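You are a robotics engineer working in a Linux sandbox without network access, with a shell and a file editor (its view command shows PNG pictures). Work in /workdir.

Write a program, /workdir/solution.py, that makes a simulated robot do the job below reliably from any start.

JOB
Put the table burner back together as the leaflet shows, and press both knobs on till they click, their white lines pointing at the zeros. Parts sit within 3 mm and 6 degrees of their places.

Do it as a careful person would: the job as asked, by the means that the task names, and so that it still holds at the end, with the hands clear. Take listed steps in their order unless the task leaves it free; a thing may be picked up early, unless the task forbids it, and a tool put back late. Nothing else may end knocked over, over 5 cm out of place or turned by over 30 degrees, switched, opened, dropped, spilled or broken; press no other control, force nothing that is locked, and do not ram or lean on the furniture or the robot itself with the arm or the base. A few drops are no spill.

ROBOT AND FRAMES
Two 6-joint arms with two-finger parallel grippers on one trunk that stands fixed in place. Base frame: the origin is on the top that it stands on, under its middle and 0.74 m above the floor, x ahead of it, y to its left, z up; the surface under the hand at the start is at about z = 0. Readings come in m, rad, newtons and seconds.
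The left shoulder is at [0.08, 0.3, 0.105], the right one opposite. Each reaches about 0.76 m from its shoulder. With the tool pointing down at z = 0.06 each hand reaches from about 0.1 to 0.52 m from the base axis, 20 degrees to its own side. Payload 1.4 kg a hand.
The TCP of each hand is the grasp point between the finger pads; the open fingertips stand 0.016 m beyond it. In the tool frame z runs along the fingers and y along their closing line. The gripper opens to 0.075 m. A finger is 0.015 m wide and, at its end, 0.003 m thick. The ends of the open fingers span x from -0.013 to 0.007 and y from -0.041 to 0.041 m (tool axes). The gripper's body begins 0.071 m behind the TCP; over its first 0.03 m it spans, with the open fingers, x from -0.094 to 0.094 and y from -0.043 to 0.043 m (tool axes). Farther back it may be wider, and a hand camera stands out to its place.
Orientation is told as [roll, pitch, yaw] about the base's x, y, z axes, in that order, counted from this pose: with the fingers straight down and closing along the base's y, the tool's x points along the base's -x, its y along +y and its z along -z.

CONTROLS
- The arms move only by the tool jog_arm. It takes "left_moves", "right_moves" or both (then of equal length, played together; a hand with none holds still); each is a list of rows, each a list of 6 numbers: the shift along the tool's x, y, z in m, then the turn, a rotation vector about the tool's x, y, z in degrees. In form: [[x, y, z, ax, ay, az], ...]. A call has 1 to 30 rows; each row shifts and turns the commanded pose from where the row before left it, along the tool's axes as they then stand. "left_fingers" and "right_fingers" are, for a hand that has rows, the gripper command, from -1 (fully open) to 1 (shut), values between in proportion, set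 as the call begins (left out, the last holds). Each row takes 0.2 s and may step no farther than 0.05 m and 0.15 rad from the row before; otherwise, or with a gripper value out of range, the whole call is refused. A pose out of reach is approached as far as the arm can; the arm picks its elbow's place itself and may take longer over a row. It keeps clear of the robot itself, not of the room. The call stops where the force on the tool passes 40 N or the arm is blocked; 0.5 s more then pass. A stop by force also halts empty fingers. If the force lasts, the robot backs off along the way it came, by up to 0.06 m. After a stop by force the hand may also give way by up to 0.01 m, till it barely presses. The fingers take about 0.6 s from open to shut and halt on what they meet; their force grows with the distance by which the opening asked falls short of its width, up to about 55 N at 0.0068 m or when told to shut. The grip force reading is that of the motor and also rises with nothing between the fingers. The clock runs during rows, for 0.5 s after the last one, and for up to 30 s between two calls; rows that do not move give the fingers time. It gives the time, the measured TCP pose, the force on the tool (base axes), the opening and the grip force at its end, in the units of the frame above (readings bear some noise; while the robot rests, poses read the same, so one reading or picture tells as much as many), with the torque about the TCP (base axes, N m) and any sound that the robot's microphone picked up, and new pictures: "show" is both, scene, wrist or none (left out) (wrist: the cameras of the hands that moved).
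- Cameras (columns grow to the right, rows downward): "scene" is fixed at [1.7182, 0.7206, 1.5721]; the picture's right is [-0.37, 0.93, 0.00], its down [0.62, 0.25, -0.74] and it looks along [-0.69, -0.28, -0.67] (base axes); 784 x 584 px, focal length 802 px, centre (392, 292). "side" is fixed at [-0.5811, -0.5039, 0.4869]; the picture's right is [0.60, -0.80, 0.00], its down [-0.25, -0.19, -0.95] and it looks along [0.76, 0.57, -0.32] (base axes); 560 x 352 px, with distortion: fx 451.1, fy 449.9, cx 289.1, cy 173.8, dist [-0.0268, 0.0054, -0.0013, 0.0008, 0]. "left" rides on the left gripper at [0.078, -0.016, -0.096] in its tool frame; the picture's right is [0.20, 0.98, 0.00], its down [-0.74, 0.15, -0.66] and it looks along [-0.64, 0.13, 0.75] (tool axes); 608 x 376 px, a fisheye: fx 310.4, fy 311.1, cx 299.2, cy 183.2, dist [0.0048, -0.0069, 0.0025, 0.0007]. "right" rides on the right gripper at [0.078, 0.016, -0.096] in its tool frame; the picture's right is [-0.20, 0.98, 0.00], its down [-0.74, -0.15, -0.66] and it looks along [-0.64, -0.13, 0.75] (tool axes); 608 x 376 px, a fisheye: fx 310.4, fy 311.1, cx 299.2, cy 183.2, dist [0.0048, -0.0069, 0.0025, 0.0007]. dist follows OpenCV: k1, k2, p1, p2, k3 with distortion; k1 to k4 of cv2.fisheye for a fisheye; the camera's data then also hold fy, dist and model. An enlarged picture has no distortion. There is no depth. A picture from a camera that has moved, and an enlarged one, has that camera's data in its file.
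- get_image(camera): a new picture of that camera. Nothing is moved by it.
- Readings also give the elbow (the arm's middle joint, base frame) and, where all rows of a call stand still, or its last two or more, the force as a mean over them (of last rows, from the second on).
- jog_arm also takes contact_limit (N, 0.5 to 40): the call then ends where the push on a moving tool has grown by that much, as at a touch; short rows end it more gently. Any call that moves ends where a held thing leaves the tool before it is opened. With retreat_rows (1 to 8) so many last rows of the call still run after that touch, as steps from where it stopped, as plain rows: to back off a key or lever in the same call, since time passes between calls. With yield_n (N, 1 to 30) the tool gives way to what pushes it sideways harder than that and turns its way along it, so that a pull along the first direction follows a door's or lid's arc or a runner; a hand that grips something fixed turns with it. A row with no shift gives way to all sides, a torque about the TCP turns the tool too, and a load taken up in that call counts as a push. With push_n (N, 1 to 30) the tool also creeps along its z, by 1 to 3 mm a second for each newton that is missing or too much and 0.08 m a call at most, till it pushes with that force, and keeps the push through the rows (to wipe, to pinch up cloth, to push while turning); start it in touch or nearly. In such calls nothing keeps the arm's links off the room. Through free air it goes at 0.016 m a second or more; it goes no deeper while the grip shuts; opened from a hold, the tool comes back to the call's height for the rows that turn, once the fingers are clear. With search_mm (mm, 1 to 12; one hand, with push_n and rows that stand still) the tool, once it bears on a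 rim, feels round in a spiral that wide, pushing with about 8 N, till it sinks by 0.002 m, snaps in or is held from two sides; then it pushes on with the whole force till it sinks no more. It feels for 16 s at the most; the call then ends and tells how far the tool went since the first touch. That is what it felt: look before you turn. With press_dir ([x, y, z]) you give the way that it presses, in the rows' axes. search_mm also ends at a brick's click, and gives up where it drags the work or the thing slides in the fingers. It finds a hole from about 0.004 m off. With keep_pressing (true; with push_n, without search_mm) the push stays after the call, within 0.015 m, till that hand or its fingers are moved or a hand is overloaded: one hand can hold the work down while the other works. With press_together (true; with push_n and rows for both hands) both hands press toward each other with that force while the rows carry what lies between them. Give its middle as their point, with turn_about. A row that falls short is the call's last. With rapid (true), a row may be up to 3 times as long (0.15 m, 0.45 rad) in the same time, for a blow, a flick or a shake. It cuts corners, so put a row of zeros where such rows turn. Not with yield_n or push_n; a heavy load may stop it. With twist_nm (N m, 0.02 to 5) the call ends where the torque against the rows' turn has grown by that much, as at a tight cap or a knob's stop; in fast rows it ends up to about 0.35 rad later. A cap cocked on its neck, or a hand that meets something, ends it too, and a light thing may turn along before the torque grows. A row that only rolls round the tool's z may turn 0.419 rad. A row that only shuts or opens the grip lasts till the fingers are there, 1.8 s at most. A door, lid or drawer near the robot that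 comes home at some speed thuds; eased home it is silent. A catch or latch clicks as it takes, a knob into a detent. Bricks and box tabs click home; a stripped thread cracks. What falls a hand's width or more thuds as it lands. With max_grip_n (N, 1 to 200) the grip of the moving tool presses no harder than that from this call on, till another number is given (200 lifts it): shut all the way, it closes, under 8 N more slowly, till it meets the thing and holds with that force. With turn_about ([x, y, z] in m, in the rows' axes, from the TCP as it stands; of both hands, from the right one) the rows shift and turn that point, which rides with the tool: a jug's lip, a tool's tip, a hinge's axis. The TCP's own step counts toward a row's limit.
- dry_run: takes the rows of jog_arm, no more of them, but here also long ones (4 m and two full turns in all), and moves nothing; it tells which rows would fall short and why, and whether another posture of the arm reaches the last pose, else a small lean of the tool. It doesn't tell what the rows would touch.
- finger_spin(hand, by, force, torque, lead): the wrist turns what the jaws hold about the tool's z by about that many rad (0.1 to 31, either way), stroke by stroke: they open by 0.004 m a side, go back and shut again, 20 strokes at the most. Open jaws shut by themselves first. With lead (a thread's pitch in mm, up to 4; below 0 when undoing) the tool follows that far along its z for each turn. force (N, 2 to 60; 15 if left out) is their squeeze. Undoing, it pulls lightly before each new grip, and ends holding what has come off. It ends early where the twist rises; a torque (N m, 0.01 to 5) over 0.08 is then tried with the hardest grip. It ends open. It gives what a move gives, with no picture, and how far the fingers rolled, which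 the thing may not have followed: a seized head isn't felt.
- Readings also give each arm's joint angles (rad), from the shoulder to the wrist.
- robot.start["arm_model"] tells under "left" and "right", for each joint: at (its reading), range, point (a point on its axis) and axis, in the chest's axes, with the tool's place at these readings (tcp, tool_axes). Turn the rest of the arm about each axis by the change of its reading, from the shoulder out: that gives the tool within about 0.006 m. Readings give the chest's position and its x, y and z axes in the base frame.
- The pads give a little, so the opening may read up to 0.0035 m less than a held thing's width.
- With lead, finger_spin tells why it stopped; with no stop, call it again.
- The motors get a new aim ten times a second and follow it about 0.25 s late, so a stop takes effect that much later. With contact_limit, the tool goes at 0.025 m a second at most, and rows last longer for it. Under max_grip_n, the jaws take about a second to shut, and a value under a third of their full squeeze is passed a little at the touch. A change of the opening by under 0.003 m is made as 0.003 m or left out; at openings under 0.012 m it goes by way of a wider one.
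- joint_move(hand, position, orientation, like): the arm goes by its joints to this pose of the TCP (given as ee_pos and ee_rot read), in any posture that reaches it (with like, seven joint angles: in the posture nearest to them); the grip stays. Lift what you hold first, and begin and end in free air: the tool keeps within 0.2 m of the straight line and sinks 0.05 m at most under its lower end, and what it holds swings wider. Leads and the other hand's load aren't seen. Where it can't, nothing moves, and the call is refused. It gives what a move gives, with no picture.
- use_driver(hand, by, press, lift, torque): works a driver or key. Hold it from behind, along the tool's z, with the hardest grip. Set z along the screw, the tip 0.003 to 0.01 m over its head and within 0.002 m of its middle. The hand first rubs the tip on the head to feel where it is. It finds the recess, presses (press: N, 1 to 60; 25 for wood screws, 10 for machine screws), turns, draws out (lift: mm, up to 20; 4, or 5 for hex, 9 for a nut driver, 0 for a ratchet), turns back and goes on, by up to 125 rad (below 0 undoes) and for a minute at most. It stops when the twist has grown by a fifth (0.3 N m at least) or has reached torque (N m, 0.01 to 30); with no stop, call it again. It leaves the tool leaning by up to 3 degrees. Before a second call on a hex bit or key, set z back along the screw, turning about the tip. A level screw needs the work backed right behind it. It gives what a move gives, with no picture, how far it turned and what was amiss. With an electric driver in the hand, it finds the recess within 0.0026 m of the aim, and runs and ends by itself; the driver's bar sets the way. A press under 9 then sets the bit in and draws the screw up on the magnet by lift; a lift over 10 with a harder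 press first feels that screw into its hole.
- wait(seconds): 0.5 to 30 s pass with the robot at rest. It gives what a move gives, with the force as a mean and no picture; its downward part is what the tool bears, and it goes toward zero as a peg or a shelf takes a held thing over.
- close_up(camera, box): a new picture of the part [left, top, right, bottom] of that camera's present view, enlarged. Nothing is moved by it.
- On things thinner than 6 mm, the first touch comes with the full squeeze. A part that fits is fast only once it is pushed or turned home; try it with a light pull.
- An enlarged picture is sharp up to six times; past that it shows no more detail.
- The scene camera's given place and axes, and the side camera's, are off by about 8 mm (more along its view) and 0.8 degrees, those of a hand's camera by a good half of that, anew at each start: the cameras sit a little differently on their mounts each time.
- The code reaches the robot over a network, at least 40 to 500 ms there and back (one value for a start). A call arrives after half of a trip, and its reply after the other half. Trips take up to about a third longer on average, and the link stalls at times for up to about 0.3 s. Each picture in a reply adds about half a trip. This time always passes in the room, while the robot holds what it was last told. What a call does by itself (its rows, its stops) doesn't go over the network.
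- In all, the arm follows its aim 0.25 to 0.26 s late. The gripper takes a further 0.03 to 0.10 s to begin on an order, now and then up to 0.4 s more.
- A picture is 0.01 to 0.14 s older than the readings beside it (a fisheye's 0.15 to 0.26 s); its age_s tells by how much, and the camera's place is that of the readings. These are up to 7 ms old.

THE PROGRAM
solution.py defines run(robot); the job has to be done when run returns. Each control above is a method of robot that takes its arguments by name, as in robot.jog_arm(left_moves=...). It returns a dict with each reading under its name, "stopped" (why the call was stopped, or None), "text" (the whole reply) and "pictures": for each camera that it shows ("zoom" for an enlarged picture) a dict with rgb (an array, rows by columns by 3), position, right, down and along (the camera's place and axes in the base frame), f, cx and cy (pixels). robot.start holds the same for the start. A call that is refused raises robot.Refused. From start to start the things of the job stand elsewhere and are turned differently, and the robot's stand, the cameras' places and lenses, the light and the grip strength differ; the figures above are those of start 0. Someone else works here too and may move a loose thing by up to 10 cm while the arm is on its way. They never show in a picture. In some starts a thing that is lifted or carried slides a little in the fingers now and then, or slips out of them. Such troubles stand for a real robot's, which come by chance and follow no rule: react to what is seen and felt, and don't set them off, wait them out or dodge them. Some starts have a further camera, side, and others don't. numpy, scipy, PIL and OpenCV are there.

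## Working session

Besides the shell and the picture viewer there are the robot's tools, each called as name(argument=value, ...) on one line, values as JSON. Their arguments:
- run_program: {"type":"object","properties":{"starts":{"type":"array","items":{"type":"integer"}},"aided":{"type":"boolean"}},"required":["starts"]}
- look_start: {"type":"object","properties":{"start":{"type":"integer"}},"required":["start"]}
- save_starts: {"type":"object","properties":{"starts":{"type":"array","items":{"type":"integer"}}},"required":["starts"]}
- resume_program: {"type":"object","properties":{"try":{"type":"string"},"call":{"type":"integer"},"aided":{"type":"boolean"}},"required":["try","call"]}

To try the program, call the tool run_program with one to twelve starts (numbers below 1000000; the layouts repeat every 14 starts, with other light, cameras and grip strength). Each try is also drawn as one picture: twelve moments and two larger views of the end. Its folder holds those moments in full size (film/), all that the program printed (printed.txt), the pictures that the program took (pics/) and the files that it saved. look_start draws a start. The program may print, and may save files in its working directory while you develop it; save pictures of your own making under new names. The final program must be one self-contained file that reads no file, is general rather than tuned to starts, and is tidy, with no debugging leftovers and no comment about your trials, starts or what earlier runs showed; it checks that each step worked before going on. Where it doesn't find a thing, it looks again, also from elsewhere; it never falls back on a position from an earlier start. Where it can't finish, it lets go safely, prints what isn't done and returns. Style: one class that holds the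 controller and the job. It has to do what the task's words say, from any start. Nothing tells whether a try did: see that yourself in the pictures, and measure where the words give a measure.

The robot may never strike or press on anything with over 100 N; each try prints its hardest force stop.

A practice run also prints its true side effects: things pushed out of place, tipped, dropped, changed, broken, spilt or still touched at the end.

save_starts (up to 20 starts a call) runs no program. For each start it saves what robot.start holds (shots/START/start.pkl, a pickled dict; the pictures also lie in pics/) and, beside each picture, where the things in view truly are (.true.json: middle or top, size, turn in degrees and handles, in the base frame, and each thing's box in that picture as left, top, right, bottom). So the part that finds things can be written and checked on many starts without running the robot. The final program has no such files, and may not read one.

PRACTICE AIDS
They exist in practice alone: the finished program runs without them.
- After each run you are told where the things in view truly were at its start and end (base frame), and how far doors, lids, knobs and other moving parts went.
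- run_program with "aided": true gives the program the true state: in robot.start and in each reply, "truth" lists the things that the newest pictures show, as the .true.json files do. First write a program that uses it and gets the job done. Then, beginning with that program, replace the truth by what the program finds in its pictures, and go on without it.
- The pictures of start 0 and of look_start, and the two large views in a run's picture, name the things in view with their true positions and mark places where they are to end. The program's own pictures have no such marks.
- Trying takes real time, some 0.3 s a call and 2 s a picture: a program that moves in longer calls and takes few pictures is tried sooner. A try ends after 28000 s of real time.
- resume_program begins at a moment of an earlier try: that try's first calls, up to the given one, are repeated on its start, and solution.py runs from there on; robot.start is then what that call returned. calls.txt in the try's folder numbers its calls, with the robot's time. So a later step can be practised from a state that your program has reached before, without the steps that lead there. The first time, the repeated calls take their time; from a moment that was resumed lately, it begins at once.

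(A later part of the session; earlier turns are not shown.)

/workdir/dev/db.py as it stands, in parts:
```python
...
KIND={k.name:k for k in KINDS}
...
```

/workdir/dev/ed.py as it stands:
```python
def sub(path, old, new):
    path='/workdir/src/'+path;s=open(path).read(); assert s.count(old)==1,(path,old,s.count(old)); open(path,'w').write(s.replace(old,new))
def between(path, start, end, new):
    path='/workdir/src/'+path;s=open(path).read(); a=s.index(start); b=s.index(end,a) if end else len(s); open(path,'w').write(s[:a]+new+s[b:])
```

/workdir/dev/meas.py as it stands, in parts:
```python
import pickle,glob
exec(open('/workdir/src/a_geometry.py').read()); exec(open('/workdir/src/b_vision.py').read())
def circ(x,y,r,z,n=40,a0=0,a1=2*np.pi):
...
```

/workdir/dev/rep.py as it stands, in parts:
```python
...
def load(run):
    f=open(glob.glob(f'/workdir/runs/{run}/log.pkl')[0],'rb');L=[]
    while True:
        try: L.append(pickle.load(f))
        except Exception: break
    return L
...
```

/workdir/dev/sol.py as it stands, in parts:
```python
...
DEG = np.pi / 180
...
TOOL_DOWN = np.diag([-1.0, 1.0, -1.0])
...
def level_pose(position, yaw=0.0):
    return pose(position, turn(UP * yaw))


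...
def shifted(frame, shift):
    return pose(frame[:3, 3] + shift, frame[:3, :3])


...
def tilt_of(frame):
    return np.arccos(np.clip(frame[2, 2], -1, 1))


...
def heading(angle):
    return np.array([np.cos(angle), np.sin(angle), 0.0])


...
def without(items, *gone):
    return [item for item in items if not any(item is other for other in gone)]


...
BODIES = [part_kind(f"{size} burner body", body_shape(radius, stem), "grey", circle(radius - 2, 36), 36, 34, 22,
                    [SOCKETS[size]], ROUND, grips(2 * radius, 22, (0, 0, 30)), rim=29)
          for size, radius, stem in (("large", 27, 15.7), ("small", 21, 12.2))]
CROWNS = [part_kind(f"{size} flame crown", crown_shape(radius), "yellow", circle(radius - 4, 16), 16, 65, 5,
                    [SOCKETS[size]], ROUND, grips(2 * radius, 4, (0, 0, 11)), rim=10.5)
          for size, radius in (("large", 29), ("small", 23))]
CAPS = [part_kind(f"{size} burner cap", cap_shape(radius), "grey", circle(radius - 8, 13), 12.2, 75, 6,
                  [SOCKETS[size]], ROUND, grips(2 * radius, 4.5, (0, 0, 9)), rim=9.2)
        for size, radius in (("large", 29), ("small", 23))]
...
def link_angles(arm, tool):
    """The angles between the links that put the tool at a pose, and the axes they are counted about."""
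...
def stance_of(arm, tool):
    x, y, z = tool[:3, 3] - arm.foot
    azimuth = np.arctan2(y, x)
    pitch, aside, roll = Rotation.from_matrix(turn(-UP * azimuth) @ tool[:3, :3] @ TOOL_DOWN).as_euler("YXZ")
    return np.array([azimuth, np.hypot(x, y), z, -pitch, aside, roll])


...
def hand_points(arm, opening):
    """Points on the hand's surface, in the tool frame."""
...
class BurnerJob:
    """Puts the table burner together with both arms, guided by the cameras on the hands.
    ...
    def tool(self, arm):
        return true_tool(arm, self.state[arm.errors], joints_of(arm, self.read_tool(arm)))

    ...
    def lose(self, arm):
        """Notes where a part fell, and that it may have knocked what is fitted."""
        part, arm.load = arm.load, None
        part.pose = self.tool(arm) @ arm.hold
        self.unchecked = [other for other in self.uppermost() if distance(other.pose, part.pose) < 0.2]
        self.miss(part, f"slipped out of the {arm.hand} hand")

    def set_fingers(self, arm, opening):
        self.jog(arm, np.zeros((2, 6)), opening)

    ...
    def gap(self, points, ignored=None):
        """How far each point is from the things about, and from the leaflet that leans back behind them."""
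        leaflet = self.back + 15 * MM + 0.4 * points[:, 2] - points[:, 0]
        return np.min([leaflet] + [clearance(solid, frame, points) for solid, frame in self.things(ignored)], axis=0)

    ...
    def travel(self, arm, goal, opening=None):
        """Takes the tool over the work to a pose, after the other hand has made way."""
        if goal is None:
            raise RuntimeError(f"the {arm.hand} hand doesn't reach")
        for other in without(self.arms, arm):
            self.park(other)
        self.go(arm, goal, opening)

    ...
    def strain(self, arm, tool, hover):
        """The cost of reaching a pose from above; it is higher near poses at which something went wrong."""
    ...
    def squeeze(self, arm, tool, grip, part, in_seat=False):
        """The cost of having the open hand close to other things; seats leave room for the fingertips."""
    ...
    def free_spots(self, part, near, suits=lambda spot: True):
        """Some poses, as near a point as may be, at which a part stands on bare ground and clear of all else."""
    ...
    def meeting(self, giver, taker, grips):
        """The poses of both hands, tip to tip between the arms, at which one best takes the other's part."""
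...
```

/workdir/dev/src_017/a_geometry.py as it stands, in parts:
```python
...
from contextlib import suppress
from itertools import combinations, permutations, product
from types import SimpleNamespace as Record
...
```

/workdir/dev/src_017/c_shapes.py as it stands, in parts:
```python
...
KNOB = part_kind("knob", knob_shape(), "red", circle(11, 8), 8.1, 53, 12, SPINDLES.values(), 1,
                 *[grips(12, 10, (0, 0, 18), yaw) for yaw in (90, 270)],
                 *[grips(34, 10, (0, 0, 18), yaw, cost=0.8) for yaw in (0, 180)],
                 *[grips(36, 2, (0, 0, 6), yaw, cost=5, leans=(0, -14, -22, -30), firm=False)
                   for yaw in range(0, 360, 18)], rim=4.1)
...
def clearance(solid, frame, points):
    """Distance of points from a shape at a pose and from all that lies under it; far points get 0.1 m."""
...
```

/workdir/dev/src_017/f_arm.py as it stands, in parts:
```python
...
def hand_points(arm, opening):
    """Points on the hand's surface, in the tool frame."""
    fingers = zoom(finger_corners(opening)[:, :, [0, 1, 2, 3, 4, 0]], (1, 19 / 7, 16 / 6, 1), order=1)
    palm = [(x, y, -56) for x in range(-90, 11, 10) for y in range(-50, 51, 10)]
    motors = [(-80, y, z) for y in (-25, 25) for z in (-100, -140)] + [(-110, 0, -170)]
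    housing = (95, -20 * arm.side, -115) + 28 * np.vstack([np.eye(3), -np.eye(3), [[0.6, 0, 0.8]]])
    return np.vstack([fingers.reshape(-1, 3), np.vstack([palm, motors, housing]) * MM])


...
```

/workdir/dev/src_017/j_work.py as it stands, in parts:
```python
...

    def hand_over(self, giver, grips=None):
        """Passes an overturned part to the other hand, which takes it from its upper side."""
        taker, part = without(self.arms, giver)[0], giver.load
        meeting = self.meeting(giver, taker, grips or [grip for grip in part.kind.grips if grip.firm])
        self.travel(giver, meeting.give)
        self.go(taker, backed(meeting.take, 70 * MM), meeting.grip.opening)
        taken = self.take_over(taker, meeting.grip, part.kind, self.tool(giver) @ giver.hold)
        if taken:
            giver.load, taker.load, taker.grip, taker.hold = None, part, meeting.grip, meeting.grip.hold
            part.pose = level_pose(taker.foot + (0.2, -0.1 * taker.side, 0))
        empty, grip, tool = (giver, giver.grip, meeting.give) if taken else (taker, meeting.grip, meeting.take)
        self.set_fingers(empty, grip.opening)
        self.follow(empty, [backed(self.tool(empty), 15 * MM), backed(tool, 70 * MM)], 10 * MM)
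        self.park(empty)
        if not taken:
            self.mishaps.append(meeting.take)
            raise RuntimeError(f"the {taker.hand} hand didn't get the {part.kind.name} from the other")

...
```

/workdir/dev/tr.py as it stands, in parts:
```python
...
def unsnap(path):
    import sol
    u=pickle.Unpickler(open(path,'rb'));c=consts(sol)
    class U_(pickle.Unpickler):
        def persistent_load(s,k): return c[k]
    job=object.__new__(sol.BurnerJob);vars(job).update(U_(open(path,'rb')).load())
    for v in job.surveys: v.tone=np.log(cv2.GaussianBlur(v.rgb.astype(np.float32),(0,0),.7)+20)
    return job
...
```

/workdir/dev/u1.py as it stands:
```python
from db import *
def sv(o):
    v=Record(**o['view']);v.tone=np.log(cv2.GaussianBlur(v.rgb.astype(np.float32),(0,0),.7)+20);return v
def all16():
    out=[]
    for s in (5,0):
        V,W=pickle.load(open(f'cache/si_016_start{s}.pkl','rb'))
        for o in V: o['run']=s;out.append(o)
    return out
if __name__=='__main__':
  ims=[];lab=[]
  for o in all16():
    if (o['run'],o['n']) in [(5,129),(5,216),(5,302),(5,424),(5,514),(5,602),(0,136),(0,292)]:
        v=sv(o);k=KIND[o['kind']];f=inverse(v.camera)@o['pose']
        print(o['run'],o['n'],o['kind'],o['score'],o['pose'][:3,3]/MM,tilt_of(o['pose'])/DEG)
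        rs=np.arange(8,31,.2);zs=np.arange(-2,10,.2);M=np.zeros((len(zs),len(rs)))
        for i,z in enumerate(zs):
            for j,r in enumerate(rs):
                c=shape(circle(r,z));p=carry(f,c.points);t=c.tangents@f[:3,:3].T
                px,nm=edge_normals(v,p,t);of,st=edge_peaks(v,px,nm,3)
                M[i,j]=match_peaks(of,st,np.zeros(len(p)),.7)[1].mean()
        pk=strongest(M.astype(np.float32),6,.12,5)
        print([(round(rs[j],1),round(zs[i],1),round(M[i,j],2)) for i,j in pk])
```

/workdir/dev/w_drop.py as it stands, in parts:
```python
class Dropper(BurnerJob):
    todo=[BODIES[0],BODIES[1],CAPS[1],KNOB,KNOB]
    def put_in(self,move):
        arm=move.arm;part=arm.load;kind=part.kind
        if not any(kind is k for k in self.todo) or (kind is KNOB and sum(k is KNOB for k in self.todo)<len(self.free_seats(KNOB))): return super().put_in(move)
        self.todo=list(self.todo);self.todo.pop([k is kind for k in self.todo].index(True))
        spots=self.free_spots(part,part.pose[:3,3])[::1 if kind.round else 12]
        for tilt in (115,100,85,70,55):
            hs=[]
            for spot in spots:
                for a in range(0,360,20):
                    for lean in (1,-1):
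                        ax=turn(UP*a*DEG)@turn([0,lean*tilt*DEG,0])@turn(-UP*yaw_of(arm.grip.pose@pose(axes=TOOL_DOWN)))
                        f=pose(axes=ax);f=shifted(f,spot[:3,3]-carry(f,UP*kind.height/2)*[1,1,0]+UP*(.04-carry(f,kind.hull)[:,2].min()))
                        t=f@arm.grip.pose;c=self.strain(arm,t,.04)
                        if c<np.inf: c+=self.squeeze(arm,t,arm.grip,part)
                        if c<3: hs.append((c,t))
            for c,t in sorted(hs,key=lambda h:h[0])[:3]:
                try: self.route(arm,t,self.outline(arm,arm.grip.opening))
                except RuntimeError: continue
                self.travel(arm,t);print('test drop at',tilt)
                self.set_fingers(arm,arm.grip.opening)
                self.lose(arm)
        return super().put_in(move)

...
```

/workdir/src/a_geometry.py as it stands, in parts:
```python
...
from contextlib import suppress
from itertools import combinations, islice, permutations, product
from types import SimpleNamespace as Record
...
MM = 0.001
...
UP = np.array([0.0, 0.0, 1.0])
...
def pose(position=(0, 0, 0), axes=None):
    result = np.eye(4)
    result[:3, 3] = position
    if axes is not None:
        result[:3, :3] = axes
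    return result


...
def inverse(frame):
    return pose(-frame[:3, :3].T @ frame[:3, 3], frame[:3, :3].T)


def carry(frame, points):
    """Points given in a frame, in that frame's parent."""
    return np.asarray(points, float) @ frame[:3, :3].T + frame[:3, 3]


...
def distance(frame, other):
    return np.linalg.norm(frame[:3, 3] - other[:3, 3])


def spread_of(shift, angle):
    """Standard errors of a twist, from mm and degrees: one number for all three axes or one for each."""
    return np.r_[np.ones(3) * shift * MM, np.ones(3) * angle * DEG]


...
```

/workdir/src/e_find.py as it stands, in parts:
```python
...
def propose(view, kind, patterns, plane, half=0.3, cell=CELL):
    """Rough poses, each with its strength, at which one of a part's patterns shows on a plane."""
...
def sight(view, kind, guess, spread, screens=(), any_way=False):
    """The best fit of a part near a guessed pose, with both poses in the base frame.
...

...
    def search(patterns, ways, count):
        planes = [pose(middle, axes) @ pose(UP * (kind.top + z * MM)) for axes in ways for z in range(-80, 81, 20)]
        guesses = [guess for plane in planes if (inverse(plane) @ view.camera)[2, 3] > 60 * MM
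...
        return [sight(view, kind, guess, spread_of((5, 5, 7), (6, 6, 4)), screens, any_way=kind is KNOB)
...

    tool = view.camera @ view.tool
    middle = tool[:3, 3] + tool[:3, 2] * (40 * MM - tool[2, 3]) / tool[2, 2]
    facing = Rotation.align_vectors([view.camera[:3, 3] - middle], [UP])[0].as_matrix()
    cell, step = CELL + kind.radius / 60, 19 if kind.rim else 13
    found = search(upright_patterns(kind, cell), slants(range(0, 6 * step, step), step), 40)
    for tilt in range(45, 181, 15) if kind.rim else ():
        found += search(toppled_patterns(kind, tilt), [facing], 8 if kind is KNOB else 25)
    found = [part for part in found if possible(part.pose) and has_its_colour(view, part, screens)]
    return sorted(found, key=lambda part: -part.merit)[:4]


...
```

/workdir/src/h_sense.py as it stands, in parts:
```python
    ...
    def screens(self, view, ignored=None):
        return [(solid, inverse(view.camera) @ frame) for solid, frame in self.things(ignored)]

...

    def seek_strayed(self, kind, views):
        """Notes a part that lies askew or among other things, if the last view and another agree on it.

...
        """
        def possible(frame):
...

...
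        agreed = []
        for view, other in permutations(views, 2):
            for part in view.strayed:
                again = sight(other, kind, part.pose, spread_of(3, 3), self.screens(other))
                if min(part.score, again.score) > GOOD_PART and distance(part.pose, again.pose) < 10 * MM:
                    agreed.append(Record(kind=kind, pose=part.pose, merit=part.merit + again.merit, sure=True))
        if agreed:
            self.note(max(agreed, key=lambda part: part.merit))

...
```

```bash
cd /workdir/dev; export OMP_NUM_THREADS=1 OPENBLAS_NUM_THREADS=1
cat > e1.py <<'E'
from ed import *
sub('a_geometry.py','import combinations, permutations','import combinations, islice, permutations')
between('e_find.py','def find_strayed','    tool = view.camera @ view.tool','''def find_strayed(view, kind, screens, possible):
    """The best fits of a part that lies under the hand in any pose that the given test finds possible."""
    def search(patterns, ways, count):
        planes = [pose(middle, axes) @ pose(UP * (kind.top + z * MM)) for axes in ways for z in range(-80, 81, 20)]
        guesses = [guess for plane in planes if (inverse(plane) @ view.camera)[2, 3] > 60 * MM
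                   for guess in propose(view, kind, patterns, plane, 0.11 + kind.radius, cell)]
        guesses = [guess for _, guess in sorted(guesses, key=lambda guess: -guess[0])]
        return [sight(view, kind, guess, spread_of((5, 5, 7), (6, 6, 4)), screens, any_way=kind is KNOB)
                for guess in islice(filter(possible, guesses), count)]

''')
between('h_sense.py','    def seek_strayed','        agreed = []','''    def seek_strayed(self, kind, views):
        """Notes a part that lies askew or among other things, if the last view and another agree on it.

        It has to rest on the ground or on a thing, well before the leaflet and apart from its known twin.
        """
        def possible(frame):
            hull = carry(frame, kind.hull)
            low = hull[:, 2].min()
            return (-15 * MM < low < 0.11 and frame[0, 3] < self.back + 40 * MM
                    and (low < 18 * MM or any(clearance(*thing, hull).min() < 10 * MM for thing in things))
                    and all(distance(frame, part.pose) > 20 * MM for part in known))

        things, known = self.things(), [part for part in self.loose + self.fitted if part.kind is kind]
        views[-1].strayed = find_strayed(views[-1], kind, self.screens(views[-1]), possible)
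''')
E
PYTHONPATH=. python e1.py; for i in $(seq 55); do pgrep -f "tr.py 017" >/dev/null || break; sleep 10; done; pgrep -af "python -u tr.py"; awk '$1>=415' tr/017_1.txt | awk '(!/  jog/ && !/  off/ && !/burner 0/) || ($1>=543 && $1<=547)' | cut -c1-200;  python tl.py 017_start1 knob 441 520 | cut -c1-2500
```

```text
419   sits pan support True 0.72 [1.3 -0.2 -0.7 -0.1 -0.1 -0.1]
419 PLAN knob right cost 11.7 w36 relay [ 32  89  22 -11   9 -40] [  75  186   19    6   13 -114] part [134.7 -252.4 15.7] 0
425 PRINT Setback: the knob needs another grip. 0.64
425 PLAN knob left cost 16.4 w12  [-82 553  25  16 -26 124] [-26 333  79  20 -23 134] part [131.2 -249.8 10.8] 0
432   aim 0.77 [-0.2 0.2 -2.0] z -0.2 tilt 0
436   aim 0.71 [0.2 0.2 1.0] z 0.8 tilt 0
439   picked opening 0.0112
442 PRINT test drop at 85 0.71
443 PRINT Setback: the knob slipped out of the left hand. 0.71
450   strayed [ 209 -397  110] t151 0.38 8 | [ 174 -423  114] t39 0.37 8 |
453   strayed [ 187 -230    4] t123 0.70 47 | [ 186 -233   13] t74 0.54 44 |
456   strayed [ 146 -379  121] t28 0.43 22 | [ 168 -396  114] t71 0.45 14 |
456 PLAN knob right cost 8.8 w36 turning [ 23 146  35   2   5 -40] part [187.9 -239.9 24.7] 74
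459 PRINT Setback: the knob isn't where it was seen before. 0.14
462   strayed
465   strayed [ 188 -232    6] t123 0.65 43 | [ 188 -233    8] t123 0.62 39 |
468   strayed [ 188 -237    3] t124 0.68 43 | [ 188 -237    3] t124 0.67 42 |
468 PLAN knob right cost 10.1 w36 turning [ 29 134  21  10  -6 -38] part [188.0 -236.7 3.4] 124
471   aim 0.69 [3.8 2.9 5.9] z 16.1 tilt 124
473   aim 0.68 [-1.4 0.1 2.0] z 18.1 tilt 124
476   picked opening 0.0333
497 load LOST 0.54
502 PLAN knob left cost 2.6 w34  [-28 231  27   5 -10 119] [ -51  237   80    5   10 -116] part [263.6 192.2 12.2] 0
506 PRINT Setback: the knob needs another grip. 0.7
506 PLAN knob left cost 1.3 w12  [-29 226  25   5   3  30] [-51 233  79   5  -3 -26] part [261.7 191.3 10.7] 0
510   aim 0.65 [0.9 0.4 -1.6] z -1.0 tilt 0
512   aim 0.65 [0.5 0.7 0.7] z -0.3 tilt 0
515   picked opening 0.0112
529   sits knob True 0.67 [-0.1 0.3 -0.1 0.0 0.2 0.2]
529 PLAN knob left cost 2.1 w12  [ -1 166  28   5   4  36] [-26 332  79   4  -5 -51] part [229.3 299.3 14.5] 0
533   aim 0.69 [0.2 0.3 -0.5] z 2.4 tilt 0
535   aim 0.68 [-0.0 -0.1 1.4] z 3.8 tilt 0
538   picked opening 0.0112
543     jog 2  [255.9 256.7 136.8] F [0.0, 0.0, -0.4] op 0.0112 58.5  
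544     jog 8  [253.8 257.6 86.2] F [-1.1, 2.4, 2.6] op 0.0112 58.1 stopped in row 8 (left hand): the arm was blocked (forearm on something outside); the commanded pose is now th ['the left forearm le
545     jog 5  [253.8 256.5 137.0] F [0.9, 0.8, -1.8] op 0.0112 58.2  ['the left forearm leant on something, up to 10 N: ', 'hardest press of base, trunk or arm so far: 53 N']
546     jog 2  [254.7 256.2 135.7] F [0.6, 1.8, -0.5] op 0.0112 58.1  ['hardest press of base, trunk or arm so far: 53 N']
547     jog 8  [254.8 257.4 82.7] F [0.0, -0.2, 1.4] op 0.0112 57.9 stopped in row 7 (left hand): the arm was blocked (forearm on something outside); the commanded pose is now th ['the left forearm le
547 PRINT Setback: the left hand was held up on its way. 0.68
557 PLAN knob left cost 4.4 w34  [ -1 180  30   0   0 127] [-26 332  79   0   0  40] part [238.1 299.5 16.3] 0
561   aim 0.63 [-0.3 0.2 -0.5] z 3.2 tilt 0
563   aim 0.64 [-0.0 0.8 0.5] z 3.6 tilt 0
566   picked opening 0.0333
579   sits knob True 0.66 [-0.0 0.3 -0.1 0.4 0.2 0.3]
583   sits pan support True 0.71 [1.3 -0.1 -0.9 -0.1 -0.0 0.0]
586   sits pan support True 0.72 [-1.3 -0.5 -0.5 0.0 0.2 -0.0]
588 PRINT The burner is put together. 0.72
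441 ([231, 300, 16], 0, -53) ([193, -276, 112], 84, -28); 442 ([231, 300, 16], 0, -53) ([193, -278, 61], 84, -28); 443 ([231, 300, 16], 0, -53) ([200, -233, 12], 124, -9); 476 ([231, 300, 16], 0, -53) ([200, -234, 12], 124, -8); 477 ([231, 300, 16], 0, -53) ([201, -234, 93], 124, -8); 478 ([231, 300, 16], 0, -53) ([349, 19, 230], 68, -145); 479 ([231, 300, 16], 0, -53) ([348, 20, 229], 68, -144); 486 ([231, 300, 16], 0, -53) ([349, 20, 229], 68, -144); 490 ([231, 300, 16], 0, -53) ([349, 20, 228], 68, -144); 495 ([231, 300, 16], 0, -53) ([269, 194, 91], 1, -89); 496 ([231, 300, 16], 0, -53) ([266, 195, 82], 1, -88); 498 ([231, 300, 16], 0, -53) ([265, 195, 31], 1, -89); 499 ([231, 300, 16], 0, -53) ([266, 195, 12], 1, -89); 500 ([231, 300, 16], 0, -53) ([266, 194, 12], 1, -89); 501 ([231, 300, 16], 0, -53) ([266, 194, 12], 0, -89); 515 ([231, 300, 16], 0, -53) ([266, 194, 12], 0, -88); 516 ([231, 300, 16], 0, -53) ([267, 193, 91], 0, -89); 517 ([231, 300, 16], 0, -53) ([212, 118, 97], 0, -165); 518 ([231, 300, 16], 0, -53) ([213, 117, 97], 0, -165); 520 ([231, 300, 16], 0, -53) ([215, 117, 83], 0, -165); 
```

```bash
cd /workdir/dev; export OMP_NUM_THREADS=1 OPENBLAS_NUM_THREADS=1; cat ../src/[a-y]*.py > sol.py
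python - <<'E'
from tr import *
job=unsnap('tr/017_start1_547.pkl');a=job.arms[0];t=job.tool(a)
print(stance_of(a,t)/[DEG,MM,MM,DEG,DEG,DEG],a.wrist,a.links,job.reading['left_elbow'])
w=carry(t,a.wrist);ang,ways=link_angles(a,t);j4=w+a.links[2]*np.cross(ways[4],ways[3]);print(w,j4,job.gap(np.array([w,j4])))
print(job.gap(carry(t,hand_points(a,.012))).min())
for s,f in job.things():
    s=Record(**{**vars(s),'extent':s.extent+.2});print(clearance(s,f,np.array([w,j4]))/MM)
E
awk '$1>=415' tr/017_6.txt | awk '(!/  jog/ && !/  off/ && !/burner 0/)' | cut -c1-170; grep -c leant tr/017_*.txt; grep -l leant tr/01[0-6]*.txt
```

```text
[ -12.33  199.37   82.74   51.07   45.24 -149.88] [-0.04  0.   -0.17] [0.26 0.25 0.07] [0.0709, 0.2798, 0.369]
[0.13 0.15 0.12] [0.14 0.12 0.18] [0.07 0.1 ]
0.016427584364636857
[139.92 126.64]
[ 71.91 110.25]
415   picked opening 0.0111
419 PRINT test drop at 70 0.68
420 PRINT Setback: the knob slipped out of the right hand. 0.68
424   strayed [ 247 -218   17] t122 0.77 42 | [ 246 -218   21] t122 0.75 40 |
427   strayed [ 247 -220   22] t122 0.69 54 | [ 247 -218   18] t122 0.67 51 |
427 PLAN knob right cost 8.6 w36 turning [ 24 207  40   0   2  57] part [247.5 -219.9 22.2] 122
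430   aim 0.65 [-0.3 3.2 -6.1] z 22.7 tilt 123
432   aim 0.61 [-0.3 -1.4 2.2] z 24.9 tilt 123
435   picked opening 0.0327
459 load LOST 0.57
464 PLAN knob left cost 2.1 w12  [-29 236  27   0 -12 -91] [-64 422  79  12  -1  -5] part [263.0 179.8 12.7] 0
468 PRINT Setback: the knob needs another grip. 0.66
468 PLAN knob left cost 1.8 w12  [-32 237  26  -1  12  93] [-64 422  79  12  -1  -5] part [264.0 180.4 11.5] 0
472   aim 0.71 [0.3 0.8 -1.3] z -0.9 tilt 0
474   aim 0.71 [-0.2 0.1 0.8] z -0.1 tilt 0
477   picked opening 0.0114
493   sits knob True 0.71 [0.6 -0.8 -0.8 -0.0 -0.2 -1.2]
493 PLAN knob left cost 5.1 w34  [  0 177  29   7  -9 129] [ -44  468   80    5   10 -115] part [235.6 302.6 14.5] 0
498   aim 0.69 [-0.0 -0.1 0.6] z 4.2 tilt 0
500   aim 0.63 [-0.2 -0.4 0.3] z 4.6 tilt 0
503   picked opening 0.0333
506 PRINT test drop at 70 0.63
507 PRINT Setback: the knob slipped out of the left hand. 0.63
511   strayed [295 300  15] t123 0.70 45 | [295 300  15] t123 0.69 45 |
514   strayed [292 301  32] t75 0.49 26 | [291 306  12] t72 0.48 24 |
514 PLAN knob left cost 8.4 w36 turning [  1 239  32   1   4  42] part [295.0 300.0 15.0] 123
517   aim 0.65 [-0.1 -1.1 1.9] z 23.6 tilt 123
519   aim 0.58 [-0.3 -0.2 1.4] z 25.0 tilt 123
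522   picked opening 0.033
545 load LOST 0.55
550 PLAN knob right cost 1.8 w12  [  20  217   31    4   10 -110] [  39  433   80    4   10 -109] part [264.3 -227.6 16.8] 0
554 PRINT Setback: the knob needs another grip. 0.64
554 PLAN knob right cost 1.9 w12  [ 19 216  29  -4 -10  69] [  39  433   80    4   10 -109] part [264.1 -227.8 14.6] 0
558   aim 0.61 [-0.2 -0.1 0.3] z 3.2 tilt 0
560   aim 0.68 [0.0 -0.2 1.6] z 4.8 tilt 0
563   picked opening 0.0114
579   sits knob True 0.7 [-0.2 -0.2 -0.3 -0.4 -0.1 -0.2]
585   sits pan support True 0.72 [0.4 -0.7 -1.2 -0.0 0.0 0.0]
588   sits pan support True 0.73 [-0.2 0.4 -0.3 0.0 0.2 -0.3]
590 PRINT The burner is put together. 0.73
tr/017_1.txt:5
tr/017_6.txt:0
tr/017_8.txt:0
tr/011_1.txt
```

```bash
cd /workdir/dev; export OMP_NUM_THREADS=1 OPENBLAS_NUM_THREADS=1
cat > e1.py <<'E'
from ed import *
sub('f_arm.py','''    motors = [(-80, y, z) for y in (-25, 25) for z in (-100, -140)] + [(-110, 0, -170)]
''','''    motors = [(-80, y, z) for y in (-25, 25) for z in (-100, -140)]
    wrist = [(-40, 0, -170) + 78 * heading(angle * DEG) for angle in range(0, 360, 30)]
''')
sub('f_arm.py','[palm, motors, housing]','[palm, motors, wrist, housing]')
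sub('f_arm.py','''"""Points on the hand's surface, in the tool frame."""''','''"""Points on the hand's surface and on the circle that the wrist sweeps, in the tool frame."""''')
sub('j_work.py','def hand_over(self, giver, grips=None):','def hand_over(self, giver):')
sub('j_work.py','self.meeting(giver, taker, grips or [grip for grip in part.kind.grips if grip.firm])','self.meeting(giver, taker, [grip for grip in part.kind.grips if grip.firm])')
E
PYTHONPATH=. python e1.py; cat ../src/[a-y]*.py > sol.py
cat > u8.py <<'E'
from u1 import *
import sys
C=pickle.load(open('cache/strayed.pkl','rb'))+list(pickle.load(open('cache/fs_017_start8.pkl','rb')).values())[:18]
for o in C[int(sys.argv[1])::2]:
    k=KIND[o['kind']];v=sv(o);j=BurnerJob.__new__(BurnerJob);j.back=.53;j.things=lambda ig=None:[(s,v.camera@f) for s,f in o['screens']]
    j.loose=[Record(kind=k,pose=p) for p in o['known']];j.fitted=[];t=time.time();j.seek_strayed(k,[v]);r=v.strayed
    f=lambda p,s,m:f"{np.round(carry(p,UP*k.height/2)/MM).astype(int)} t{tilt_of(p)/DEG:.0f} {s:.2f} {m:.0f}"
    print(o['run'][:3],o['n'],k.name[:9],f'{time.time()-t:.0f}s OLD',f(*o['res'][0]) if o['res'] else '-','NEW',f(r[0].pose,r[0].score,r[0].merit) if r else '-')
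E
python u8.py 0 > a.txt & python u8.py 1 > b.txt; wait; sort a.txt b.txt
```

```text
011 149 large bur 14s OLD [412 245  23] t2 0.68 70 NEW [412 245  23] t2 0.68 70
011 152 large bur 15s OLD [412 246  22] t2 0.69 70 NEW [412 246  22] t2 0.69 70
017 171 large bur 14s OLD [328 386  24] t61 0.54 51 NEW [328 386  24] t61 0.54 51
017 174 large bur 15s OLD [284 331  13] t17 0.45 22 NEW [284 331  13] t17 0.45 22
017 229 small bur 11s OLD [ 488 -101  100] t135 0.66 53 NEW [ 384 -132   16] t179 0.55 37
017 232 small bur 13s OLD [ 518 -111   94] t127 0.59 43 NEW [ 382 -130   15] t179 0.54 38
017 263 small bur 11s OLD [568 -77  72] t95 0.65 59 NEW [576 -70  37] t22 0.43 24
017 266 small bur 12s OLD [ 383 -131   18] t179 0.63 52 NEW [ 383 -131   18] t179 0.63 52
017 279 small bur 11s OLD [580 -73  61] t95 0.66 61 NEW [367  13  88] t13 0.47 18
017 282 small bur 12s OLD [579 -80  60] t103 0.63 48 NEW [ 382 -130   11] t172 0.49 30
017 289 small bur 11s OLD [568 -79  67] t29 0.63 60 NEW [368  16  89] t15 0.44 24
017 292 small bur 12s OLD [560 -89  87] t46 0.69 64 NEW [ 382 -131   17] t179 0.60 48
017 304 small bur 11s OLD [569 -99  73] t141 0.69 66 NEW [367  22  81] t13 0.46 27
017 307 small bur 12s OLD [ 383 -131   18] t179 0.60 49 NEW [ 383 -131   18] t179 0.60 49
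017 319 small bur 11s OLD [593 167  61] t81 0.55 41 NEW [576 156  34] t39 0.38 14
017 322 small bur 11s OLD [568 155  85] t120 0.59 47 NEW [579 159  26] t38 0.34 6
017 325 small bur 13s OLD [386 116  90] t11 0.53 38 NEW [580 109  31] t48 0.53 39
017 330 small bur 12s OLD [576 -95  72] t95 0.67 63 NEW [568 -76  36] t42 0.36 10
017 338 small bur 11s OLD [560 116  65] t36 0.51 38 NEW [376  63  78] t64 0.53 18
017 341 small bur 12s OLD [528 106 107] t124 0.52 36 NEW [374 275  39] t123 0.40 18
```

```bash
cd /workdir/dev; export OMP_NUM_THREADS=1 OPENBLAS_NUM_THREADS=1
cat > e1.py <<'E'
from ed import *
sub('h_sense.py','frame[0, 3] < self.back + 40 * MM','hull[:, 0].max() < self.back + 55 * MM')
E
PYTHONPATH=. python e1.py
python - <<'E'
s=open('w_drop.py').read()
s=s.replace("todo=[BODIES[0],BODIES[1],CAPS[1],KNOB,KNOB]","""todo=[BODIES[0],BODIES[1],CROWNS[1],CAPS[0],CAPS[1]]
    flipping=None
    def meeting(self,giver,taker,grips):
        return super().meeting(giver,taker,self.flipping or grips)
    def flip(self,arm,lean):
        part=arm.load;kind=part.kind
        self.flipping=[g for g in kind.rim_grips if abs(tilt_of(g.pose@pose(axes=TOOL_DOWN))/DEG-lean)<1]
        try: self.hand_over(arm)
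        finally: self.flipping=None
        b=without(self.arms,arm)[0];hs=[]
        for spot in self.free_spots(part,b.foot+(.3,0,0)):
            for a in range(0,360,30):
                f=level_pose((0,0,0),a*DEG)@pose(axes=TOOL_DOWN@b.grip.hold[:3,:3])
                f=shifted(f,spot[:3,3]+UP*(.01-carry(f,kind.hull)[:,2].min()))
                t=f@b.grip.pose;hs.append((self.strain(b,t,.04)+self.squeeze(b,t,b.grip,part),t))
        self.travel(b,min(hs,key=lambda h:h[0])[1]);print('test drop flipped',lean)
        self.set_fingers(b,b.grip.opening);self.lose(b)""")
s=s.replace("        spots=self.free_spots(part,part.pose[:3,3])[","        if kind is not KNOB: return self.flip(arm,105 if kind is BODIES[0] else 180)\n        spots=self.free_spots(part,part.pose[:3,3])[")
open('w_drop.py','w').write(s)
E
cd ..; ./build.sh dev/w_log.py dev/w_drop.py; awk 'length>120' dev/sol.py; cd dev; cat t6.py | head -20; nohup python t6.py $(seq 0 13) > t6.log 2>&1 &
```

```text
"""Offline planner test with perfect sight. usage: t6.py N[:mod] ..."""
from fake import *
import sol
import time,sys
NAMES={k.name:k for k in KINDS};NAMES['gas knob']=KNOB
def short(k): return ''.join(w[:2] for w in k.name.split() if w not in('burner','flame'))
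def make(n):
    r=Fake(n);job=BurnerJob(r);T=lay.layout(n)
    b=[t for t in T if t['name']=='table burner'][0];job.state[:3]=*b['centre'][:2],b['yaw']*DEG
    job.trays=[level_pose((*t['centre'][:2],0),(t['yaw']+(0 if t['size'][0]<t['size'][1] else 90))*DEG) for t in T if 'tray' in t['name']]
    v=Record(tone=np.zeros((8,8,3),np.float32),camera=pose((0,0,1),TOOL_DOWN),fisheye=None,centre=np.array([4,4.]),focal=np.array([1,1.]),ground=np.ones(GROUND.shape[:2],bool))
    job.surveys=[v]
    for t in T:
        if t['name'] in NAMES: job.note(Record(kind=NAMES[t['name']],pose=level_pose((*t['centre'][:2],t['foot_top_z'][0]),t['yaw']*DEG),merit=1,sure=True))
    return r,job
def play(r,job,disturb=None):
    out=[]
    try:
      while job.due() and len(out)<30:
            if disturb: disturb(job,out)
```

run_program(starts=[8,3,110,10], aided=true)

```text
start 8: the program ran to its end; ended at 1523 s after 785 calls; force stops 0; side effects: none; picture: runs/018_start8/film.png
truly, at the start (base frame, m): table burner middle [0.289, 0.068, 0.033], turned -165.0 degrees; drip ring middle [0.282, 0.452, 0.011], turned -97.0 degrees; large burner body middle [0.457, 0.303, 0.022], turned -97.0 degrees; large flame crown middle [0.376, -0.225, 0.012], turned -89.0 degrees; large burner cap middle [0.291, 0.323, 0.011], turned -97.0 degrees; pan support middle [0.437, 0.428, 0.031], turned -97.0 degrees; drip ring middle [0.271, -0.354, 0.011], turned -89.0 degrees; small burner body middle [0.461, -0.224, 0.022], turned -89.0 degrees; small flame crown middle [0.373, 0.313, 0.012], turned -97.0 degrees; small burner cap middle [0.293, -0.226, 0.011], turned -89.0 degrees; pan support middle [0.428, -0.347, 0.031], turned -89.0 degrees; gas knob middle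 [0.227, 0.353, 0.016], turned -62.0 degrees; gas knob middle [0.233, -0.237, 0.016], turned -151.0 degrees; right burner tray middle [0.352, -0.301, 0.007], turned -89.0 degrees; left burner tray middle [0.357, 0.39, 0.007], turned -97.0 degrees; burner leaflet middle [0.645, 0.05, 0.133], turned -90.0 degrees
truly, at the end (base frame, m): table burner middle [0.289, 0.068, 0.033], turned -165.0 degrees; drip ring middle [0.372, 0.062, 0.057], turned 107.0 degrees; large burner body middle [0.371, 0.06, 0.052], turned 48.0 degrees; large flame crown middle [0.371, 0.06, 0.073], turned 105.0 degrees; large burner cap middle [0.371, 0.061, 0.082], turned -82.0 degrees; pan support middle [0.371, 0.06, 0.071], turned -165.0 degrees; drip ring middle [0.22, 0.021, 0.057], turned -152.0 degrees; small burner body middle [0.22, 0.02, 0.052], turned -30.0 degrees; small flame crown middle [0.22, 0.02, 0.073], turned 114.0 degrees; small burner cap middle [0.22, 0.02, 0.082], turned 140.0 degrees; pan support middle [0.22, 0.022, 0.071], turned 15.0 degrees; gas knob middle [0.344, 0.165, 0.065], turned -166.0 degrees; gas knob middle [0.193, 0.125, 0.065], turned -165.0 degrees; red staff t-shirt middle [0.188, -0.587, 0.044], its own corners (two of the hem, then the upper outer ends) [[0.179, -0.493, 0.005], [0.207, -0.597, 0.002], [0.058, -0.506, 0.012], [0.247, -0.517, 0.001]], the middle of its top edge [0.155, -0.698, 0.005], 12% lying open; left burner tray middle [0.357, 0.39, 0.007], turned -97.0 degrees; right burner tray middle [0.352, -0.301, 0.007], turned -89.0 degrees
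184 test drop flipped 105
185 Setback: the large burner body slipped out of the right hand.
253 test drop flipped 180
254 Setback: the small burner body slipped out of the left hand.
385 test drop flipped 180
386 Setback: the small flame crown slipped out of the right hand.
396 Setback: the small flame crown needs another grip.
490 test drop flipped 180
491 Setback: the large burner cap slipped out of the right hand.
501 Setback: the large burner cap needs another grip.
594 test drop flipped 180
595 Setback: the small burner cap slipped out of the left hand.
785 The burner is put together.

start 3: the program ran to its end; ended at 1810 s after 902 calls; force stops 0; side effects: none; picture: runs/018_start3/film.png
truly, at the start (base frame, m): table burner middle [0.363, 0.137, 0.033], turned -179.0 degrees; drip ring middle [0.269, 0.478, 0.011], turned -86.0 degrees; large burner body middle [0.469, 0.364, 0.022], turned -86.0 degrees; large flame crown middle [0.39, -0.195, 0.012], turned -92.0 degrees; large burner cap middle [0.301, 0.353, 0.011], turned -86.0 degrees; pan support middle [0.426, 0.484, 0.031], turned -86.0 degrees; drip ring middle [0.279, -0.319, 0.011], turned -92.0 degrees; small burner body middle [0.475, -0.198, 0.022], turned -92.0 degrees; small flame crown middle [0.384, 0.359, 0.012], turned -86.0 degrees; small burner cap middle [0.307, -0.193, 0.011], turned -92.0 degrees; pan support middle [0.437, -0.319, 0.031], turned -92.0 degrees; gas knob middle [0.233, 0.371, 0.016], turned -51.0 degrees; gas knob middle [0.248, -0.206, 0.016], turned -116.0 degrees; right burner tray middle [0.363, -0.27, 0.007], turned -92.0 degrees; left burner tray middle [0.354, 0.432, 0.007], turned -86.0 degrees; burner leaflet middle [0.645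, 0.1, 0.133], turned -90.0 degrees
truly, at the end (base frame, m): table burner middle [0.363, 0.137, 0.033], turned -179.0 degrees; drip ring middle [0.442, 0.111, 0.057], turned 140.0 degrees; large burner body middle [0.441, 0.11, 0.052], turned -68.0 degrees; large flame crown middle [0.44, 0.109, 0.073], turned 15.0 degrees; large burner cap middle [0.441, 0.109, 0.082], turned 172.0 degrees; pan support middle [0.442, 0.11, 0.071], turned -179.0 degrees; drip ring middle [0.286, 0.107, 0.057], turned 61.0 degrees; small burner body middle [0.286, 0.108, 0.052], turned -104.0 degrees; small flame crown middle [0.286, 0.109, 0.073], turned 156.0 degrees; small burner cap middle [0.285, 0.109, 0.082], turned 170.0 degrees; pan support middle [0.285, 0.109, 0.071], turned 1.0 degrees; gas knob middle [0.284, 0.216, 0.065], turned -180.0 degrees; gas knob middle [0.44, 0.218, 0.065], turned -179.0 degrees; red staff t-shirt middle [0.188, -0.537, 0.044], its own corners (two of the hem, then the upper outer ends) [[0.179, -0.443, 0.005], [0.207, -0.547, 0.002], [0.058, -0.456, 0.012], [0.247, -0.467, 0.001]], the middle of its top edge [0.155, -0.648, 0.005], 12% lying open; left burner tray middle [0.354, 0.432, 0.007], turned -86.0 degrees; right burner tray middle [0.363, -0.27, 0.007], turned -92.0 degrees
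168 test drop flipped 105
169 Setback: the large burner body slipped out of the right hand.
220 Setback: the left hand didn't get the large burner body from the other.
246 Setback: the left hand was held up on its way.
350 test drop flipped 180
351 Setback: the small burner body slipped out of the left hand.
493 test drop flipped 180
494 Setback: the small flame crown slipped out of the right hand.
504 Setback: the small flame crown needs another grip.
596 test drop flipped 180
597 Setback: the large burner cap slipped out of the right hand.
607 Setback: the large burner cap needs another grip.
699 test drop flipped 180
700 Setback: the small burner cap slipped out of the left hand.
902 The burner is put together.

start 110: the program ran to its end; ended at 1356 s after 743 calls; force stops 0; side effects: none; picture: runs/018_start110/film.png
truly, at the start (base frame, m): table burner middle [0.268, 0.093, 0.033], turned 167.0 degrees; drip ring middle [0.256, 0.481, 0.011], turned -91.0 degrees; large burner body middle [0.446, 0.351, 0.022], turned -91.0 degrees; large flame crown middle [0.382, -0.234, 0.012], turned -86.0 degrees; large burner cap middle [0.278, 0.354, 0.011], turned -91.0 degrees; pan support middle [0.412, 0.474, 0.031], turned -91.0 degrees; drip ring middle [0.284, -0.368, 0.011], turned -86.0 degrees; small burner body middle [0.467, -0.228, 0.022], turned -86.0 degrees; small flame crown middle [0.361, 0.353, 0.012], turned -91.0 degrees; small burner cap middle [0.299, -0.239, 0.011], turned -86.0 degrees; pan support middle [0.44, -0.352, 0.031], turned -86.0 degrees; gas knob middle [0.211, 0.378, 0.016], turned -56.0 degrees; gas knob middle [0.234, -0.267, 0.016], turned -121.0 degrees; right burner tray middle [0.362,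 -0.31, 0.007], turned -86.0 degrees; left burner tray middle [0.337, 0.428, 0.007], turned -91.0 degrees; burner leaflet middle [0.637, 0.068, 0.133], turned -87.0 degrees
truly, at the end (base frame, m): table burner middle [0.268, 0.093, 0.033], turned 167.0 degrees; drip ring middle [0.339, 0.048, 0.057], turned 168.0 degrees; large burner body middle [0.337, 0.048, 0.052], turned 115.0 degrees; large flame crown middle [0.337, 0.048, 0.073], turned -114.0 degrees; large burner cap middle [0.338, 0.048, 0.082], turned 156.0 degrees; pan support middle [0.186, 0.083, 0.071], turned 167.0 degrees; drip ring middle [0.186, 0.083, 0.057], turned 116.0 degrees; small burner body middle [0.185, 0.083, 0.052], turned -177.0 degrees; small flame crown middle [0.185, 0.084, 0.073], turned 151.0 degrees; small burner cap middle [0.186, 0.084, 0.082], turned 125.0 degrees; pan support middle [0.338, 0.048, 0.071], turned -13.0 degrees; gas knob middle [0.21, 0.188, 0.065], turned 167.0 degrees; gas knob middle [0.362, 0.153, 0.065], turned 167.0 degrees; left burner tray middle [0.337, 0.428, 0.007], turned -91.0 degrees; red staff t-shirt middle [0.188, -0.587, 0.044], its own corners (two of the hem, then the upper outer ends) [[0.179, -0.493, 0.005], [0.207, -0.597, 0.002], [0.058, -0.506, 0.012], [0.247, -0.517, 0.001]], the middle of its top edge [0.155, -0.698, 0.005], 12% lying open; right burner tray middle [0.362, -0.31, 0.007], turned -86.0 degrees
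109 Setback: the drip ring slipped out of the right hand.
170 test drop flipped 105
171 Setback: the large burner body slipped out of the right hand.
210 Setback: the small burner body slipped out of the right hand.
334 test drop flipped 180
335 Setback: the small flame crown slipped out of the right hand.
345 Setback: the small flame crown needs another grip.
438 test drop flipped 180
439 Setback: the large burner cap slipped out of the right hand.
449 Setback: the large burner cap needs another grip.
537 test drop flipped 180
538 Setback: the small burner cap slipped out of the left hand.
743 The burner is put together.

start 10: the program ran to its end; ended at 1661 s after 832 calls; force stops 0; side effects: none; picture: runs/018_start10/film.png
truly, at the start (base frame, m): table burner middle [0.338, 0.1, 0.033], turned -103.0 degrees; drip ring middle [0.274, 0.549, 0.011], turned -100.0 degrees; large burner body middle [0.44, 0.39, 0.022], turned -100.0 degrees; large flame crown middle [0.4, -0.17, 0.012], turned -90.0 degrees; large burner cap middle [0.275, 0.42, 0.011], turned -100.0 degrees; pan support middle [0.428, 0.516, 0.031], turned -100.0 degrees; drip ring middle [0.293, -0.297, 0.011], turned -90.0 degrees; small burner body middle [0.485, -0.17, 0.022], turned -90.0 degrees; small flame crown middle [0.357, 0.405, 0.012], turned -100.0 degrees; small burner cap middle [0.317, -0.17, 0.011], turned -90.0 degrees; pan support middle [0.45, -0.292, 0.031], turned -90.0 degrees; gas knob middle [0.213, 0.455, 0.016], turned -65.0 degrees; gas knob middle [0.168, -0.204, 0.012], turned -9.0 degrees; right burner tray middle [0.375, -0.245, 0.007], turned -90.0 degrees; left burner tray middle [0.345, 0.484, 0.007], turned -100.0 degrees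; burner leaflet middle [0.645, 0.1, 0.133], turned -90.0 degrees
truly, at the end (base frame, m): table burner middle [0.338, 0.1, 0.033], turned -103.0 degrees; drip ring middle [0.384, 0.171, 0.057], turned 167.0 degrees; large flame crown middle [0.382, 0.169, 0.073], turned 74.0 degrees; large burner cap middle [0.382, 0.17, 0.082], turned 5.0 degrees; pan support middle [0.383, 0.17, 0.071], turned 167.0 degrees; drip ring middle [0.348, 0.019, 0.057], turned -94.0 degrees; small burner body middle [0.347, 0.019, 0.052], turned -49.0 degrees; small flame crown middle [0.347, 0.019, 0.073], turned -102.0 degrees; small burner cap middle [0.348, 0.019, 0.082], turned 93.0 degrees; pan support middle [0.347, 0.017, 0.071], turned -13.0 degrees; gas knob middle [0.278, 0.195, 0.065], turned -104.0 degrees; gas knob middle [0.242, 0.043, 0.065], turned -103.0 degrees; red staff t-shirt middle [0.188, -0.537, 0.044], its own corners (two of the hem, then the upper outer ends) [[0.179, -0.443, 0.005], [0.207, -0.547, 0.002], [0.058, -0.456, 0.012], [0.247, -0.467, 0.001]], the middle of its top edge [0.155, -0.648, 0.005], 12% lying open; left burner tray middle [0.345, 0.483, 0.007], turned -100.0 degrees; right burner tray middle [0.375, -0.245, 0.007], turned -90.0 degrees; wash arm middle [0.297, 0.448, -0.231], turned 0.0 degrees
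124 Setback: the drip ring slipped out of the right hand.
175 Setback: the right hand didn't get the large burner body from the other.
245 test drop flipped 180
246 Setback: the small burner body slipped out of the left hand.
384 test drop flipped 180
385 Setback: the small flame crown slipped out of the right hand.
395 Setback: the small flame crown needs another grip.
491 test drop flipped 180
492 Setback: the large burner cap slipped out of the right hand.
502 Setback: the large burner cap needs another grip.
602 test drop flipped 180
603 Setback: the small burner cap slipped out of the left hand.
615 Setback: the small burner cap isn't where it was seen before.
778 Setback: the fingers didn't get down to the knob.
832 The burner is put together.
```

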